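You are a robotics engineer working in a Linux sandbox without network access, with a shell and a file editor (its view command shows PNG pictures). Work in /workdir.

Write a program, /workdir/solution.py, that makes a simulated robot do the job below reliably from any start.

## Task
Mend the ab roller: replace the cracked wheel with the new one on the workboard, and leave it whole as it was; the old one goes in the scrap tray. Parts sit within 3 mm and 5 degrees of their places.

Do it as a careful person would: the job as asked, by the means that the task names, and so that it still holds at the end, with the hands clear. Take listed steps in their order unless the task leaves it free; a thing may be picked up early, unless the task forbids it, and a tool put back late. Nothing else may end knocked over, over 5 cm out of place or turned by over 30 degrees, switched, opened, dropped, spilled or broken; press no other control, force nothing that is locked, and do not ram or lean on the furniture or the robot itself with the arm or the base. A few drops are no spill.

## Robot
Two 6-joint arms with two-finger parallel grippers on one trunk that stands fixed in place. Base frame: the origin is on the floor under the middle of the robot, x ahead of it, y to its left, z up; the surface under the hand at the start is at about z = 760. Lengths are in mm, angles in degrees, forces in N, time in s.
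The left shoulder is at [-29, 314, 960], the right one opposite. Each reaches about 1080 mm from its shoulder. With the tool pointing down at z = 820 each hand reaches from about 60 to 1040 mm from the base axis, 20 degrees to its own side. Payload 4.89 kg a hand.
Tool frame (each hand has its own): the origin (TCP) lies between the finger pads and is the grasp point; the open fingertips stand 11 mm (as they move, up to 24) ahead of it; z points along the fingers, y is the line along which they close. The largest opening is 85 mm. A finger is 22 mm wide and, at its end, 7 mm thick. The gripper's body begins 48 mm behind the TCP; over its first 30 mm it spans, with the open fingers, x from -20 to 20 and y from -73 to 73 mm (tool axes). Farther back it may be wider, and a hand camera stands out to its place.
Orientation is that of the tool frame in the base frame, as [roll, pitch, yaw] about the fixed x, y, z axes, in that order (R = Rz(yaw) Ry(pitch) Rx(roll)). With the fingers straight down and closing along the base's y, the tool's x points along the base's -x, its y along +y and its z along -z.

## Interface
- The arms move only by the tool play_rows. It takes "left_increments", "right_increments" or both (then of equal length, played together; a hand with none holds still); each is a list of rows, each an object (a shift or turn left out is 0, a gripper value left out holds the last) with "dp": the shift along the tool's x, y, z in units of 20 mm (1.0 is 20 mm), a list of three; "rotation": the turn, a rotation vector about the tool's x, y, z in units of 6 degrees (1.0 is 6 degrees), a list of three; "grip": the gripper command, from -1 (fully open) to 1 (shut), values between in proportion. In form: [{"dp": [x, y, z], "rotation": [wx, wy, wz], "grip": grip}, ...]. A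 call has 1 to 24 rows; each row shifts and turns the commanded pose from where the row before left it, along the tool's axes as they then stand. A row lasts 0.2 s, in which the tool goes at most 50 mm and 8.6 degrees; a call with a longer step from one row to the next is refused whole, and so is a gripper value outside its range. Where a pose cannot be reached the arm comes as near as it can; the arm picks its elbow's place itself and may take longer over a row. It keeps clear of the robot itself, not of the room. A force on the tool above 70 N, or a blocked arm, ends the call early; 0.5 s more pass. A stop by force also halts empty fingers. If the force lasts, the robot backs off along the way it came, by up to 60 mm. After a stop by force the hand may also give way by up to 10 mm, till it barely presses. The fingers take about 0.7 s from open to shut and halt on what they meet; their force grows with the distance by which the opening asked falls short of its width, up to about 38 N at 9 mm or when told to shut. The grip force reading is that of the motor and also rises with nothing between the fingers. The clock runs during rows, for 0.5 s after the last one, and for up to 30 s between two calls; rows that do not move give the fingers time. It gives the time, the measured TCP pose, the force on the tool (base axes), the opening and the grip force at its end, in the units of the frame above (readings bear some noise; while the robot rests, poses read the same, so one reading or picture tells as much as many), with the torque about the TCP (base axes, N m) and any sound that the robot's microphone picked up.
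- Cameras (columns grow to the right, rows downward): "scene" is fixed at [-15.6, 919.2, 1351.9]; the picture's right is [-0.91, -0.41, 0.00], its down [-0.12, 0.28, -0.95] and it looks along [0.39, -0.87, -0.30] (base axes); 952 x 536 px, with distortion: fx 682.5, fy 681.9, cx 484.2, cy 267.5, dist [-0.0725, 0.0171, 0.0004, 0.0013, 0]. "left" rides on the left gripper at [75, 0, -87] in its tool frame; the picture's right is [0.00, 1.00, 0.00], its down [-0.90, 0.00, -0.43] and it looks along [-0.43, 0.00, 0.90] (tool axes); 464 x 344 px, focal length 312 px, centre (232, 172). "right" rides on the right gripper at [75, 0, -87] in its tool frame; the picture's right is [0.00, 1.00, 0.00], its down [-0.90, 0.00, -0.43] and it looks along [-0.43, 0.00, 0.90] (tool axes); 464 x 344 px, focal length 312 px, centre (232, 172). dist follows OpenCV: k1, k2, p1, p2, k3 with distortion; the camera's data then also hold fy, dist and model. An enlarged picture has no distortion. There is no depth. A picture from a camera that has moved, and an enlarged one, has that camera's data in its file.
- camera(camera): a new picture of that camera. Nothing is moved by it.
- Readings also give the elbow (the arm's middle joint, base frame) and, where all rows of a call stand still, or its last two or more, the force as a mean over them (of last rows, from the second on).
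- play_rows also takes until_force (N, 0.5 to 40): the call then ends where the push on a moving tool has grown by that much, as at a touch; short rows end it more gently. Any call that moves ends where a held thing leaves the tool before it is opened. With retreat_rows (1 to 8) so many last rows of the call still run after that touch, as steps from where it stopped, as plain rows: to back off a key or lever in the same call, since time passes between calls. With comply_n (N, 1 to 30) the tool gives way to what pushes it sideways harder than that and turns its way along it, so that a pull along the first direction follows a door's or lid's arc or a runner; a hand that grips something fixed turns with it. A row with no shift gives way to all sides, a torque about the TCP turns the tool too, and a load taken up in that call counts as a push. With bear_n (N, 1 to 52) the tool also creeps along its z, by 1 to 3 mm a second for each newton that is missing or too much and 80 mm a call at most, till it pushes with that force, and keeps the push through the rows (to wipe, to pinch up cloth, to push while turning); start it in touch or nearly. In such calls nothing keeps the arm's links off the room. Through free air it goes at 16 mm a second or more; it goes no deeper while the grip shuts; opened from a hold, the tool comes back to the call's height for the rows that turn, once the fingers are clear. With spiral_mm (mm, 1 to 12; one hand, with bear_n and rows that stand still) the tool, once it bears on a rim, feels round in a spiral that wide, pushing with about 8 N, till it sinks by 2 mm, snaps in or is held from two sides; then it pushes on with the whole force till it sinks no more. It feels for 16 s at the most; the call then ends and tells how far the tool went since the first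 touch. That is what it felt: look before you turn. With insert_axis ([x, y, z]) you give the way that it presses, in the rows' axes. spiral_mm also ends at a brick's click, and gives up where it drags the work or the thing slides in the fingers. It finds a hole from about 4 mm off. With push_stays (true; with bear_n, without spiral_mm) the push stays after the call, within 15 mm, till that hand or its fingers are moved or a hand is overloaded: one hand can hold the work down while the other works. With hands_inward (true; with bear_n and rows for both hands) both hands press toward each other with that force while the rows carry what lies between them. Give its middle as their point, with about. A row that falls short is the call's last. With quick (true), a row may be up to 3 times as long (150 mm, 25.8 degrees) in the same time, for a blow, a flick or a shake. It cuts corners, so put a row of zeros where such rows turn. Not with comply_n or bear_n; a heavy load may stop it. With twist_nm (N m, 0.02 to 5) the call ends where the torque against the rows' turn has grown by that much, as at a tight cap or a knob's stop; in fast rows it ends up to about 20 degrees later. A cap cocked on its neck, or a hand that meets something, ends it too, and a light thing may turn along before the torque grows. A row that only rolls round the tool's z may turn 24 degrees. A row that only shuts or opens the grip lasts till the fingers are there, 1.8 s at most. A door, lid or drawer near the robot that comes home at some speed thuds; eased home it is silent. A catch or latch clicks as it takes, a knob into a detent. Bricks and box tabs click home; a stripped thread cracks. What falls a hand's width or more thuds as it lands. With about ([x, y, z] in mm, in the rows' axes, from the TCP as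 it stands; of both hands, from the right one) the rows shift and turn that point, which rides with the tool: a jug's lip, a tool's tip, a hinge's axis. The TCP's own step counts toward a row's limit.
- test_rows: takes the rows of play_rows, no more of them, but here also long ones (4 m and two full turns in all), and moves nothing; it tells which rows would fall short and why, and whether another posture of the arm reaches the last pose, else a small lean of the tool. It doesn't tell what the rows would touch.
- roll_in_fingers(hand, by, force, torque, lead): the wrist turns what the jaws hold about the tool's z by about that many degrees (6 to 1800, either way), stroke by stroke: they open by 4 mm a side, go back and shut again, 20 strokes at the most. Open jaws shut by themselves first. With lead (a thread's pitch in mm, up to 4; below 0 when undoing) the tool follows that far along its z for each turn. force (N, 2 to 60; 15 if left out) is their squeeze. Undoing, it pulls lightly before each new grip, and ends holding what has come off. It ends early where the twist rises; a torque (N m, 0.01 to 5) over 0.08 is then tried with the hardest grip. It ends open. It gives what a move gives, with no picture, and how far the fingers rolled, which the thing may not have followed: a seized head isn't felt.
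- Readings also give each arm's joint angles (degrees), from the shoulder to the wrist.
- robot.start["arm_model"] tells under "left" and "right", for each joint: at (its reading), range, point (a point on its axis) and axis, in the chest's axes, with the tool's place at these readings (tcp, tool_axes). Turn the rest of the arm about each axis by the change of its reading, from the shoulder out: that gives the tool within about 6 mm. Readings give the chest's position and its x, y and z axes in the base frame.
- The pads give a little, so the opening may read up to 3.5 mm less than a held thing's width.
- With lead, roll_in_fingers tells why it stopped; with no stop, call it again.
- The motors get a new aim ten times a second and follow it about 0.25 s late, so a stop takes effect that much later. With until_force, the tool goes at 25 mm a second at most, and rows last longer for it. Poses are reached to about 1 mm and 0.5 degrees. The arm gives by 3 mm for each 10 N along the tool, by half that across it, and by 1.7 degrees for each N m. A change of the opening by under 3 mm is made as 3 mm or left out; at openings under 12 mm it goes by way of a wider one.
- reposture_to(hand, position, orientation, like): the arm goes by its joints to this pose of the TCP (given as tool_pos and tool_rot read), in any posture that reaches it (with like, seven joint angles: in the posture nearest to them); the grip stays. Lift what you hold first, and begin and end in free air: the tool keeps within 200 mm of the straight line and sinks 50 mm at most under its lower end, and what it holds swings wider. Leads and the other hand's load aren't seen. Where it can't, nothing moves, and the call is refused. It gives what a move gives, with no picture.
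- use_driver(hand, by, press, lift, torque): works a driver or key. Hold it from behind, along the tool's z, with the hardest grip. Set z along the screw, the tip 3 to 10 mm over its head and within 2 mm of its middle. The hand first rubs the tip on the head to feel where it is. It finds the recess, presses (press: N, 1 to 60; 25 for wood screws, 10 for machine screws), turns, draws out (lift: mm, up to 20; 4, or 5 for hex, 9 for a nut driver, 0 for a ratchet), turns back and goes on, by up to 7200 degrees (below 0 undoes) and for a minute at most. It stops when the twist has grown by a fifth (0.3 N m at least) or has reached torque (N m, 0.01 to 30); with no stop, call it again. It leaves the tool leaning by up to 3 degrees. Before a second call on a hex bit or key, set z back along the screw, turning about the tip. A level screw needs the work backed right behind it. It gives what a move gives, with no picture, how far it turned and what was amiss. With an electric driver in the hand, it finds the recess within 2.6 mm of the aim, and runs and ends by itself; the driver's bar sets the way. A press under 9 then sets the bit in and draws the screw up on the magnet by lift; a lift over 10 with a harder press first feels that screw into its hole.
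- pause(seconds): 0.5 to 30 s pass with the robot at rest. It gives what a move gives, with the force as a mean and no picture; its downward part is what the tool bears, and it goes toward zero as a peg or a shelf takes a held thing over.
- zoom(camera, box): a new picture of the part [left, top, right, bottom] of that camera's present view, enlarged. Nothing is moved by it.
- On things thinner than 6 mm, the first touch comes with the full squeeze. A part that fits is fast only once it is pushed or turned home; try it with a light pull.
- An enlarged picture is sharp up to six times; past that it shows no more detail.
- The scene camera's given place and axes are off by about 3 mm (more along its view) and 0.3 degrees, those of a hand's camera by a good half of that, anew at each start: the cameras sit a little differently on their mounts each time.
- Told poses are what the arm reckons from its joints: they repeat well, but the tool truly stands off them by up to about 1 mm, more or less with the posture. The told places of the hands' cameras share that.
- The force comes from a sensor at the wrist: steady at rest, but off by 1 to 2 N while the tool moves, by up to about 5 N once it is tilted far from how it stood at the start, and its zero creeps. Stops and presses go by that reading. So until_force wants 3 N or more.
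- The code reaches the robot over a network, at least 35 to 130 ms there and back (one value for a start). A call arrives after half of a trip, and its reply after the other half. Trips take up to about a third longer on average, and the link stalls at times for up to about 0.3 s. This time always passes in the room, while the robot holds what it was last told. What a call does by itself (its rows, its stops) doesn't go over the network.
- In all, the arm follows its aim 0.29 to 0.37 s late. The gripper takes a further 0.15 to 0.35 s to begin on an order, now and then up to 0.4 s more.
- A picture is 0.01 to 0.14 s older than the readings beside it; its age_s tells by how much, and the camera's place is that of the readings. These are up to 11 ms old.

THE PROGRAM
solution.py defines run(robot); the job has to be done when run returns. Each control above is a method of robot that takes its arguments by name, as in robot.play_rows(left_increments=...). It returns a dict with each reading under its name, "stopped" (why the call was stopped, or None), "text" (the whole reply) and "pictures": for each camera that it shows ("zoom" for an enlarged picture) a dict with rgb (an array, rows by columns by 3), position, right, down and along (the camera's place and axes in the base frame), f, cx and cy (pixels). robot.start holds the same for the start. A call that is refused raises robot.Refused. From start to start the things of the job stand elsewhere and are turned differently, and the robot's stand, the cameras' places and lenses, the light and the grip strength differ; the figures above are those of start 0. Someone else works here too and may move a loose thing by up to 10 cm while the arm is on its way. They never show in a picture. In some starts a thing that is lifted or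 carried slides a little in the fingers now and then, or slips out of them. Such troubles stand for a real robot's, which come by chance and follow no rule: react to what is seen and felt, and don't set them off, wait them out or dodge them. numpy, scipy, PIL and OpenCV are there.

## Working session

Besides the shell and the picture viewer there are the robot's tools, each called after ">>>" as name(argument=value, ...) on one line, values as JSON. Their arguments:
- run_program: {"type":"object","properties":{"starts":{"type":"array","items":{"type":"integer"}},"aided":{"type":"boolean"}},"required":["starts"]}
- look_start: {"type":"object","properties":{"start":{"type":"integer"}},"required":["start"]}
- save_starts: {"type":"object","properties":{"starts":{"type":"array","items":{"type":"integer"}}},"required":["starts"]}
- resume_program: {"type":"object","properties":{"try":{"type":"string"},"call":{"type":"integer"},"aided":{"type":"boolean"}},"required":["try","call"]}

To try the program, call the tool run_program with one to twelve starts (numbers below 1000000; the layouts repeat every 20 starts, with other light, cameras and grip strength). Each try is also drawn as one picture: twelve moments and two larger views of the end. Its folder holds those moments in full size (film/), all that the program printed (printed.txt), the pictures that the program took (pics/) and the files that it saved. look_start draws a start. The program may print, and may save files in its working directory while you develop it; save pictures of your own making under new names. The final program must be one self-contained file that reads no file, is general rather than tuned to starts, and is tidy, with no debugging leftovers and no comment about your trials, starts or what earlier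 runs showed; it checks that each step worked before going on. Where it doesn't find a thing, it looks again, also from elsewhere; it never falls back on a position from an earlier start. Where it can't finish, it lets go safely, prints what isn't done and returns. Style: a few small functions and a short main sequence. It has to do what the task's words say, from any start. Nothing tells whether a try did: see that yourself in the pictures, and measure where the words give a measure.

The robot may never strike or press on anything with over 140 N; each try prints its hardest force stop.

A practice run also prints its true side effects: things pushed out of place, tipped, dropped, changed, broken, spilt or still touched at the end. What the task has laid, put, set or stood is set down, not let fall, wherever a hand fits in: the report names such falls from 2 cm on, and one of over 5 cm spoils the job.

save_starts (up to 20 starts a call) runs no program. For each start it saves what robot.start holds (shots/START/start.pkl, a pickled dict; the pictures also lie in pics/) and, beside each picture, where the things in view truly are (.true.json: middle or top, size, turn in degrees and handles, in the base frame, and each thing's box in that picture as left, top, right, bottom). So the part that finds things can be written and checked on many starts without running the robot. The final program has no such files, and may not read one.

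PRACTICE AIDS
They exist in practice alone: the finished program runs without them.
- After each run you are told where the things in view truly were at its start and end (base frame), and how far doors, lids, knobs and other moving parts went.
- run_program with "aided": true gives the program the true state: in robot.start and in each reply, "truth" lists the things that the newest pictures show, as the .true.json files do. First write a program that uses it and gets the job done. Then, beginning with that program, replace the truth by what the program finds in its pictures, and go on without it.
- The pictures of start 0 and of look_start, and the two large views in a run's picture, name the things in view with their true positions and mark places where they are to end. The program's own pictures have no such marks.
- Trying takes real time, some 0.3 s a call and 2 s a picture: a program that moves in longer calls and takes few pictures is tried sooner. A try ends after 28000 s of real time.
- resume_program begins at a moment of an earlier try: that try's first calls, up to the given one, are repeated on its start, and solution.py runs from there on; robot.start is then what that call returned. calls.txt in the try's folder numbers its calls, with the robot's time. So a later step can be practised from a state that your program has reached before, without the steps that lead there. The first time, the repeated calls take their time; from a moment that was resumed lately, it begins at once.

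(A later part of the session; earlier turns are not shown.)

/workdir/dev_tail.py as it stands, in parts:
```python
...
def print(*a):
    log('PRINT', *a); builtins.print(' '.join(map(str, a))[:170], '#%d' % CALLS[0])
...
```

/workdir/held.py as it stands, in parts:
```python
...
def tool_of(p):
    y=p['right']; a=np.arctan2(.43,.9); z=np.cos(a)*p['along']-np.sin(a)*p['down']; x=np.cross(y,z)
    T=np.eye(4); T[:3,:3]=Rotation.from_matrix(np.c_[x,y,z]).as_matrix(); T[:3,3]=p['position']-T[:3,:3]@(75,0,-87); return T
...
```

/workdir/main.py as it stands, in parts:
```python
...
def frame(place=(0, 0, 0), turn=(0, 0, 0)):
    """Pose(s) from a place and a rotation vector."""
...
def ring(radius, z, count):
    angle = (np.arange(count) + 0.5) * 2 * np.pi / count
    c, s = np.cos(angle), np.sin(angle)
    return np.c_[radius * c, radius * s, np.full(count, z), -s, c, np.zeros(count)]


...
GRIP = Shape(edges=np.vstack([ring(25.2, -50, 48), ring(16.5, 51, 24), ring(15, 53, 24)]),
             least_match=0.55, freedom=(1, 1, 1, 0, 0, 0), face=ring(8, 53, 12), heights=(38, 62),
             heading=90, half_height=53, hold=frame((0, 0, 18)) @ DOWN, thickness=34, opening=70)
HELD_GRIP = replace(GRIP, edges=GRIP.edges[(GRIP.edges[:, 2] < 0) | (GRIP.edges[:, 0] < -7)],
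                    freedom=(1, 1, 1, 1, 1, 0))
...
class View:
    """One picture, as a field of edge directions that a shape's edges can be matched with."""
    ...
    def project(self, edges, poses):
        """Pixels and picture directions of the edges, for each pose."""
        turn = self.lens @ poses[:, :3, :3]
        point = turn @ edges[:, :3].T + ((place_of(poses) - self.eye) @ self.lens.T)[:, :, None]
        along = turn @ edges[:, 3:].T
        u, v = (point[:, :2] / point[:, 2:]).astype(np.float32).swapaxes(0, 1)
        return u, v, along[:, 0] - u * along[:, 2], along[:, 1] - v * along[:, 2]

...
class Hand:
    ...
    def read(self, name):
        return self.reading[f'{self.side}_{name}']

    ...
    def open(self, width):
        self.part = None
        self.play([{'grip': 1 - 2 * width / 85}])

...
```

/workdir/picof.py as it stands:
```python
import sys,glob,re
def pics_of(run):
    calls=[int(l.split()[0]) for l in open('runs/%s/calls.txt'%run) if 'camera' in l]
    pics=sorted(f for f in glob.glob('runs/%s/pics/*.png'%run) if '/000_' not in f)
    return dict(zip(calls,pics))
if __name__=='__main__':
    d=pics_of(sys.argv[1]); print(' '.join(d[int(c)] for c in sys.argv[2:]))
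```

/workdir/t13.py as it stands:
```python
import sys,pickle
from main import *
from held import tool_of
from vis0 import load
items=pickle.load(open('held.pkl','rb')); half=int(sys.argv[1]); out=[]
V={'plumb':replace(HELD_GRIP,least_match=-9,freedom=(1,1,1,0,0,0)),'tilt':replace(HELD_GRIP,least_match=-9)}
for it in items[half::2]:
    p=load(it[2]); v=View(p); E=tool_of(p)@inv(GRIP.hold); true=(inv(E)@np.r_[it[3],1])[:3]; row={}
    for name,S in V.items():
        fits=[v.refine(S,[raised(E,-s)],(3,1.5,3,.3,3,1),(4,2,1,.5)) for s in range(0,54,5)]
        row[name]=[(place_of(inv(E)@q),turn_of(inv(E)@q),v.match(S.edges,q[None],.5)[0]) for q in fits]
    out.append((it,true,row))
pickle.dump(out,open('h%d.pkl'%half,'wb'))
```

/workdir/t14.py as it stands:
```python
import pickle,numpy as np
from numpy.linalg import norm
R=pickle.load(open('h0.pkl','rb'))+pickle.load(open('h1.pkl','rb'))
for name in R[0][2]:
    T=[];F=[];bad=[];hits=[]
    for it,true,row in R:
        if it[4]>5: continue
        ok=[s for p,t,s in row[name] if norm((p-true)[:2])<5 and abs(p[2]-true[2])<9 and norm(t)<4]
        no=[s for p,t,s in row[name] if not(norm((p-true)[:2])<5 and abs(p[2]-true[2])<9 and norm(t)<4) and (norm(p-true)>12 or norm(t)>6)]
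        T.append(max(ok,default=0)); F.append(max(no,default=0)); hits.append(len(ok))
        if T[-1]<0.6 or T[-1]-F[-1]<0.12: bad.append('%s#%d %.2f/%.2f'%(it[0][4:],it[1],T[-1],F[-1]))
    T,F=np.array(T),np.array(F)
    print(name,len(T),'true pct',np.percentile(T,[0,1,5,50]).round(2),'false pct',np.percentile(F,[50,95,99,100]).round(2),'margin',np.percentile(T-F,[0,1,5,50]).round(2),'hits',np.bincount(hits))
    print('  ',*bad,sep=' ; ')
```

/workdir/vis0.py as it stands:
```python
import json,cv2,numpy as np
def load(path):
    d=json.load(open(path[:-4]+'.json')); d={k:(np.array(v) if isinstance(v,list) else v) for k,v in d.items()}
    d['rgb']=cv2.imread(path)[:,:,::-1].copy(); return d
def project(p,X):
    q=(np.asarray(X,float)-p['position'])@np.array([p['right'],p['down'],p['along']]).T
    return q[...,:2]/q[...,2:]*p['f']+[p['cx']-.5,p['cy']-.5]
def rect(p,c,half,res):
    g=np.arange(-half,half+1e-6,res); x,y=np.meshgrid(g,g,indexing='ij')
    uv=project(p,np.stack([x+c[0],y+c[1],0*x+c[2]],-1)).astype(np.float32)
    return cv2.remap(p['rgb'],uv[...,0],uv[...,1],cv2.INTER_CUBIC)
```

```bash
cd /workdir; cat > t15.py <<'E'
import pickle
from main import *
from held import tool_of
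from vis0 import load
R=pickle.load(open('h0.pkl','rb'))+pickle.load(open('h1.pkl','rb')); ims=[]
for it,true,row in R:
    if (it[0][9:],it[1]) in [('16',164),('38',253),('38',256),('18',19),('48',195),('105',28)]:
        print(it[0],it[1],true.round(0),[(tuple(p.round(0).astype(int).tolist()),round(float(s),2)) for p,t,s in sorted(row['plumb'],key=lambda r:-r[2])[:5]])
        p=load(it[2]); v=View(p); E=tool_of(p)@inv(GRIP.hold)
        im=cv2.resize((255*(v.rgb[:,:,::-1]/255.)**.6).astype(np.uint8),None,fx=2.5,fy=2.5,interpolation=cv2.INTER_CUBIC)
        ok=max([r for r in row['plumb'] if norm(r[0]-true)<9],key=lambda r:r[2]); no=max([r for r in row['plumb'] if norm(r[0]-true)>12],key=lambda r:r[2])
        for r,col in ((ok,(0,255,0)),(no,(0,0,255))):
            u,w,_,_=v.project(HELD_GRIP.edges,(E@frame(r[0]))[None])
            for a,b in zip(u[0],w[0]): cv2.circle(im,(int((a+.5)*2.5),int((b+.5)*2.5)),2,col,-1)
        ims.append(im[160:,300:860])
cv2.imwrite('pics/m.png',np.vstack([np.hstack(ims[:3]),np.hstack(ims[3:])]))
E
python3 t15.py
```

```text
011_start16 164 [ 1.  1. -4.] [((1, 2, -2), 0.69), ((1, 2, -2), 0.69), ((1, 2, -2), 0.69), ((32, 2, -60), 0.64), ((32, 2, -60), 0.64)]
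017_start38 256 [-1. -0. -1.] [((31, 0, -59), 0.61), ((31, 0, -60), 0.61), ((1, 0, -1), 0.58), ((1, 0, -1), 0.58), ((1, 1, -1), 0.57)]
019_start48 195 [ -0.   1. -51.] [((1, 2, -53), 0.85), ((1, 2, -54), 0.84), ((0, 1, -50), 0.81), ((0, 1, -50), 0.81), ((0, 1, -50), 0.81)]
021_start105 28 [-0. -0.  0.] [((-2, -1, 3), 0.66), ((-2, -1, 3), 0.66), ((-2, -1, 3), 0.66), ((11, 0, -10), 0.42), ((11, 0, -10), 0.42)]
011_start18 19 [ 1. -0. -2.] [((1, 1, -1), 0.83), ((1, 1, -1), 0.83), ((1, 1, -1), 0.83), ((30, 1, -59), 0.72), ((30, 1, -59), 0.72)]
017_start38 253 [-1. -0. -1.] [((30, -1, -55), 0.73), ((1, 0, -1), 0.68), ((1, 0, -1), 0.68), ((1, 0, -1), 0.68), ((1, 0, -1), 0.68)]
```

View /workdir/pics/m.png

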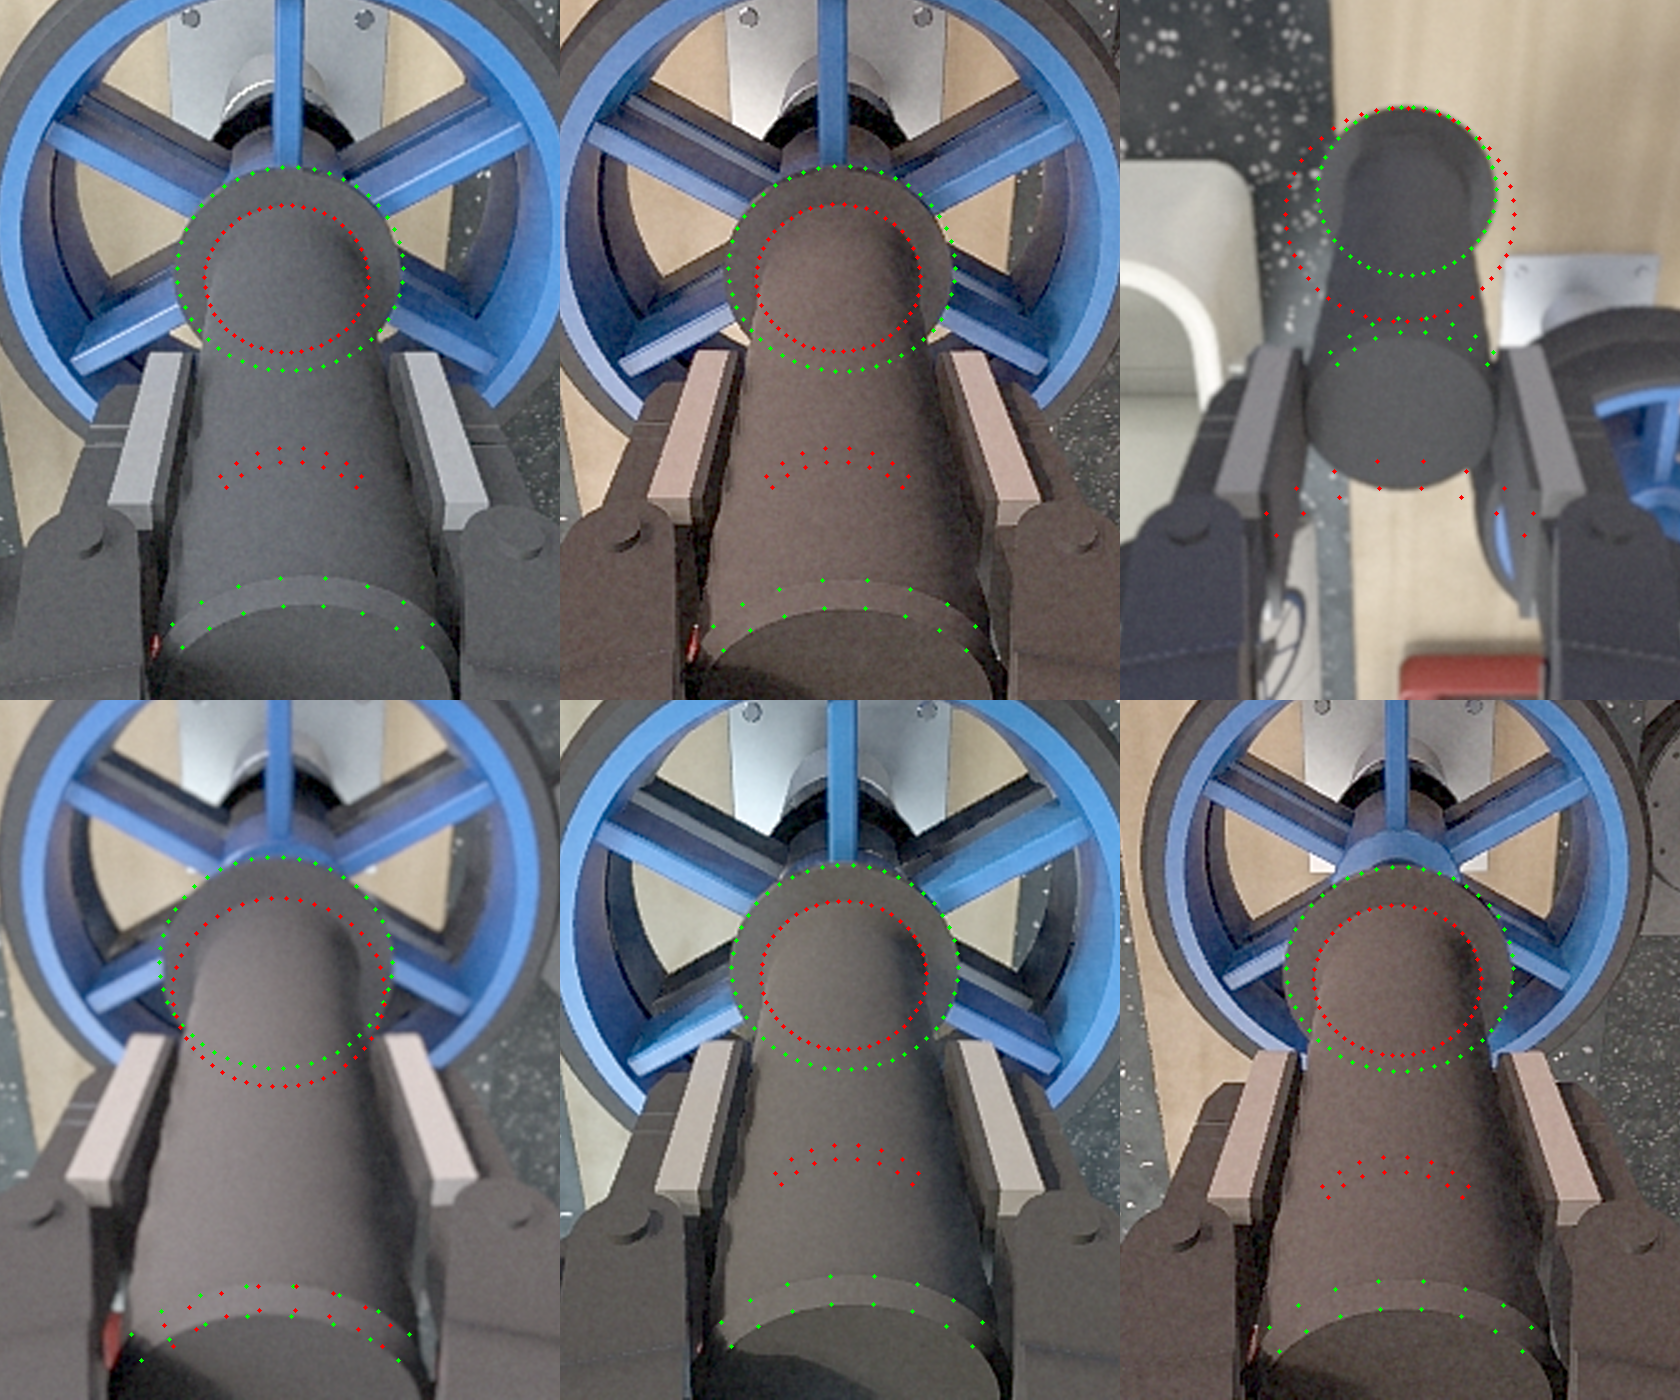

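```bash
cd /workdir; python3 - <<'E'
s=open('t13.py').read()
a=s.index("V={"); b=s.index("for it in items")
s=s[:a]+'''def arc(r,z,n,lim): e=ring(r,z,n); return e[e[:,0]<lim]
def mk(*e,fr=(1,1,1,0,0,0)): return replace(HELD_GRIP,least_match=-9,freedom=fr,edges=np.vstack(e))
V={'a':mk(arc(25.2,-50,48,17),arc(17.8,-47,24,0),arc(16.5,51,24,-7),arc(15,53,24,-7)),
   'b':mk(arc(25.2,-50,48,17),arc(17.8,-47,24,0),arc(16.5,51,48,-7),arc(15,53,48,-7)),
   'c':mk(arc(25.2,-50,48,17),arc(17.8,-47,24,0),arc(16.5,51,48,-7),arc(15,53,48,-7),fr=(1,1,1,1,1,0)),
   'old':replace(HELD_GRIP,least_match=-9)}
'''+s[b:]
open('t13.py','w').write(s)
s=open('t14.py').read()
s=s.replace("and (norm(p-true)>12 or norm(t)>6)]","and (norm(p-true)>12 or norm(t)>6) and norm(p[:2])<15]")
s=s.replace("T=[];F=[]","D={};T=[];F=[]").replace("        T.append(","""        p,t,s=max(row[name],key=lambda r:r[2]-9*(norm(r[0]-true)>12)); D.setdefault(it[0],[]).append(p-true+np.cross(np.radians(t),(0,0,-53)))
        T.append(""")
s+="    e=np.vstack([np.array(v)-np.mean(v,0) for v in D.values()]); m=np.array([np.mean(v,0) for v in D.values()]); print('   scatter in a run',e.std(0).round(2),abs(e).max(0).round(1),'run means',m.mean(0).round(2),m.std(0).round(2))\n"
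open('t14.py','w').write(s)
E
export OMP_NUM_THREADS=1 OPENBLAS_NUM_THREADS=1; (python3 t13.py 0 &  python3 t13.py 1; wait); python3 t14.py
```

```text
a 291 true pct [0.81 0.85 0.97 1.3 ] false pct [0.49 0.59 0.66 0.68] margin [0.35 0.41 0.49 0.82] hits [ 0  0  0  6 35 34 42 51 38 29 41 15]
  
   scatter in a run [0.39 0.33 0.51] [1.3 1.1 2.5] run means [-0.36 -0.35  1.58] [1.33 1.05 1.8 ]
b 291 true pct [0.69 0.83 0.94 1.3 ] false pct [0.45 0.59 0.61 0.62] margin [0.22 0.3  0.46 0.85] hits [ 0  0  0 10 58 69 54 34 37 21  2  6]
  
   scatter in a run [0.39 0.35 0.49] [1.5 1.3 2.7] run means [-0.37 -0.37  1.61] [1.32 1.14 1.79]
c 291 true pct [0.89 0.96 1.05 1.39] false pct [0.82 1.18 1.23 1.24] margin [0.1  0.27 0.37 0.54] hits [  0   1   0  13 167  85  12   6   4   3]
   ; start48#199 0.97/0.87
   scatter in a run [0.36 0.34 0.49] [1.2 1.  2.1] run means [-0.31 -0.31  1.5 ] [1.31 0.99 1.7 ]
old 291 true pct [0.64 0.77 0.83 1.1 ] false pct [0.77 1.28 1.33 1.38] margin [0.05 0.07 0.15 0.3 ] hits [  0   1   1  32 150  81  14   7   2   3]
   ; start15#20 0.95/0.84 ; start38#229 1.45/1.38 ; start54#32 0.98/0.92 ; start19#172 0.90/0.81 ; start30#175 0.83/0.76 ; start33#31 0.64/0.59 ; start38#44 1.44/1.33
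   scatter in a run [0.39 0.34 0.57] [1.4 1.  2.6] run means [-0.3  -0.32  1.7 ] [1.36 1.   1.67]
```

```bash
cd /workdir; sed 's/ and norm(p\[:2\])<15//' t14.py > t14b.py; python3 t14b.py | head -3; python3 - <<'E'
import pickle,numpy as np
R=pickle.load(open('/workdir/h0.pkl','rb'))+pickle.load(open('/workdir/h1.pkl','rb'))
for it,true,row in R:
    if it[4]>5 or abs(true[2])>30: print(it[0],it[1],it[4],true.round(0),[(p.round(0).tolist(),round(float(s),2)) for p,t,s in sorted(row['a'],key=lambda r:-r[2])[:1]])
E
sed -n '/^put grip/,$p' runs/019_start48/log.txt | tail -36 | cut -c1-160
```

```text
a 291 true pct [0.81 0.85 0.97 1.3 ] false pct [0.5  0.65 0.72 0.82] margin [0.18 0.33 0.45 0.79] hits [ 0  0  0  6 35 34 42 51 38 29 41 15]
  
   scatter in a run [0.39 0.33 0.51] [1.3 1.1 2.5] run means [-0.36 -0.35  1.58] [1.33 1.05 1.8 ]
018_start42 369 19.0 [-11.  -1. -36.] [([-23.0, -3.0, -39.0], 0.84)]
019_start48 195 1.0 [ -0.   1. -51.] [([1.0, 2.0, -53.0], 1.01)]
019_start48 199 1.0 [ -1.   1. -51.] [([0.0, 2.0, -50.0], 0.84)]
018_start42 371 10.0 [-13.  -1. -35.] [([-28.0, -2.0, -36.0], 0.68)]
019_start48 197 1.0 [ -1.   1. -51.] [([1.0, 2.0, -54.0], 0.86)]
019_start48 202 0.0 [ -1.   1. -50.] [([2.0, 2.0, -54.0], 0.81)]
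  #193 picture
    refine [ 620.2 -509.7  826.4] y90.1 t0.2 s1.27 err [ 0.2  1.3 -0.6] truth y-90.0 t0
put grip
  #194 r n18   -> t390 [620.3, -510.2, 1099.1] [-179.9, -0.2, -89.9] F[0.1, -0.3, -1.0] w32.9 
  #195 picture
    refine [ 618.9 -508.9 1027.5] y90.2 t1.5 s1.08 err [-0.1  2.1 -3.5] truth y-89.0 t1
  #196 r n10   -> t393 [515.1, -355.8, 1154.0] [-178.8, 0.8, -90.5] F[0.3, -0.4, -0.9] w32.9 
  #197 picture
    refine [ 515.5 -353.5 1084.5] y89.6 t0.6 s0.83 err [ 0.5  2.5 -1.5] truth y-89.0 t1
  #198 r n7  {'until_force': 8} -> t395 [514.7, -355.6, 1119.9] [-178.5, 0.6, -90.0] F[0.4, -0.1, -0.6] w32.9 
  #199 picture
    refine [ 515.4 -354.8 1052.6] y90.1 t0.8 s0.83 err [0.4 1.2 0.6] truth y-89.0 t1
  #200 r n1  {'until_force': 8} -> t397 [514.4, -354.0, 1116.5] [-179.0, -0.3, -90.0] F[0.6, -0.5, -0.7] w32.9 
lower grip
  #201 r n17  {'until_force': 5} -> t400 [515.0, -353.8, 1066.6] [-179.0, -0.2, -90.0] F[0.1, -0.1, 1.3] w32.9 stopped in row 13 (right hand): the force on the 
  #202 picture
    refine [ 515.1 -352.   995.8] y90.1 t0.4 s0.81 err [ 0.1  3.  -3.2] truth y-89.0 t0
press_home
  #203 r n12  {'bear_n': 50} -> t403 [515.9, -354.0, 1045.1] [-179.1, -0.5, -90.0] F[-2.6, -0.6, 37.9] w33.2 
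      ['heard: snap']
  #204 r n3   -> t404 [515.9, -354.3, 1044.8] [-179.1, -0.4, -90.0] F[-2.1, -1.0, 28.7] w33.2 
  #205 r n3   -> t406 [515.8, -354.3, 1044.8] [-179.1, -0.4, -90.0] F[-1.6, 0.0, 18.7] w33.2 
  #206 r n3   -> t407 [515.8, -354.4, 1045.0] [-179.1, -0.3, -90.0] F[-0.9, -1.0, 11.9] w33.2 
  #207 r n3   -> t408 [515.3, -354.3, 1045.0] [-179.0, -0.3, -90.0] F[0.2, -0.7, 2.6] w33.2 
  #208 r n3   -> t410 [515.2, -354.8, 1046.2] [-179.0, -0.2, -90.0] F[0.2, -0.8, -5.5] w33.2 
  #209 r n3   -> t411 [515.2, -354.3, 1050.6] [-179.0, -0.3, -90.0] F[0.5, -0.8, -5.7] w33.2 
  #210 r n3   -> t412 [515.3, -354.3, 1050.6] [-179.0, -0.3, -90.0] F[0.4, -0.5, -5.7] w33.2 
    load 5.9
  #211 r n5  {'until_force': 8} -> t414 [515.7, -353.4, 1045.1] [-179.1, -0.5, -90.0] F[0.1, 0.2, 0.5] w33.2 stopped in row 5 (right hand): the force on the too
  #212 r n1 -0.6470588235294117  -> t415 [515.7, -353.5, 1045.1] [-179.0, -0.5, -90.0] F[0.2, -0.3, 0.2] w70.7 
  #213 r n5   -> t417 [515.4, -353.8, 1132.7] [-179.0, -0.5, -90.0] F[0.6, -0.4, -0.6] w70.7 
  #214 r n6  {'until_force': 8} -> t419 [515.1, -354.2, 1104.2] [180.0, 0.1, -90.0] F[0.1, -0.8, 0.7] w70.7 
  #215 picture
    refine [ 515.8 -353.1  996.4] y90.0 t0.0 s0.81 err [-0.2  1.9 -1.6] truth y-88.0 t0
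  #216 r n3   -> t420 [515.2, -354.3, 1209.8] [-179.9, 0.0, -90.0] F[0.3, -0.1, -0.7] w70.7 
PRINT The ab roller is mended.
```

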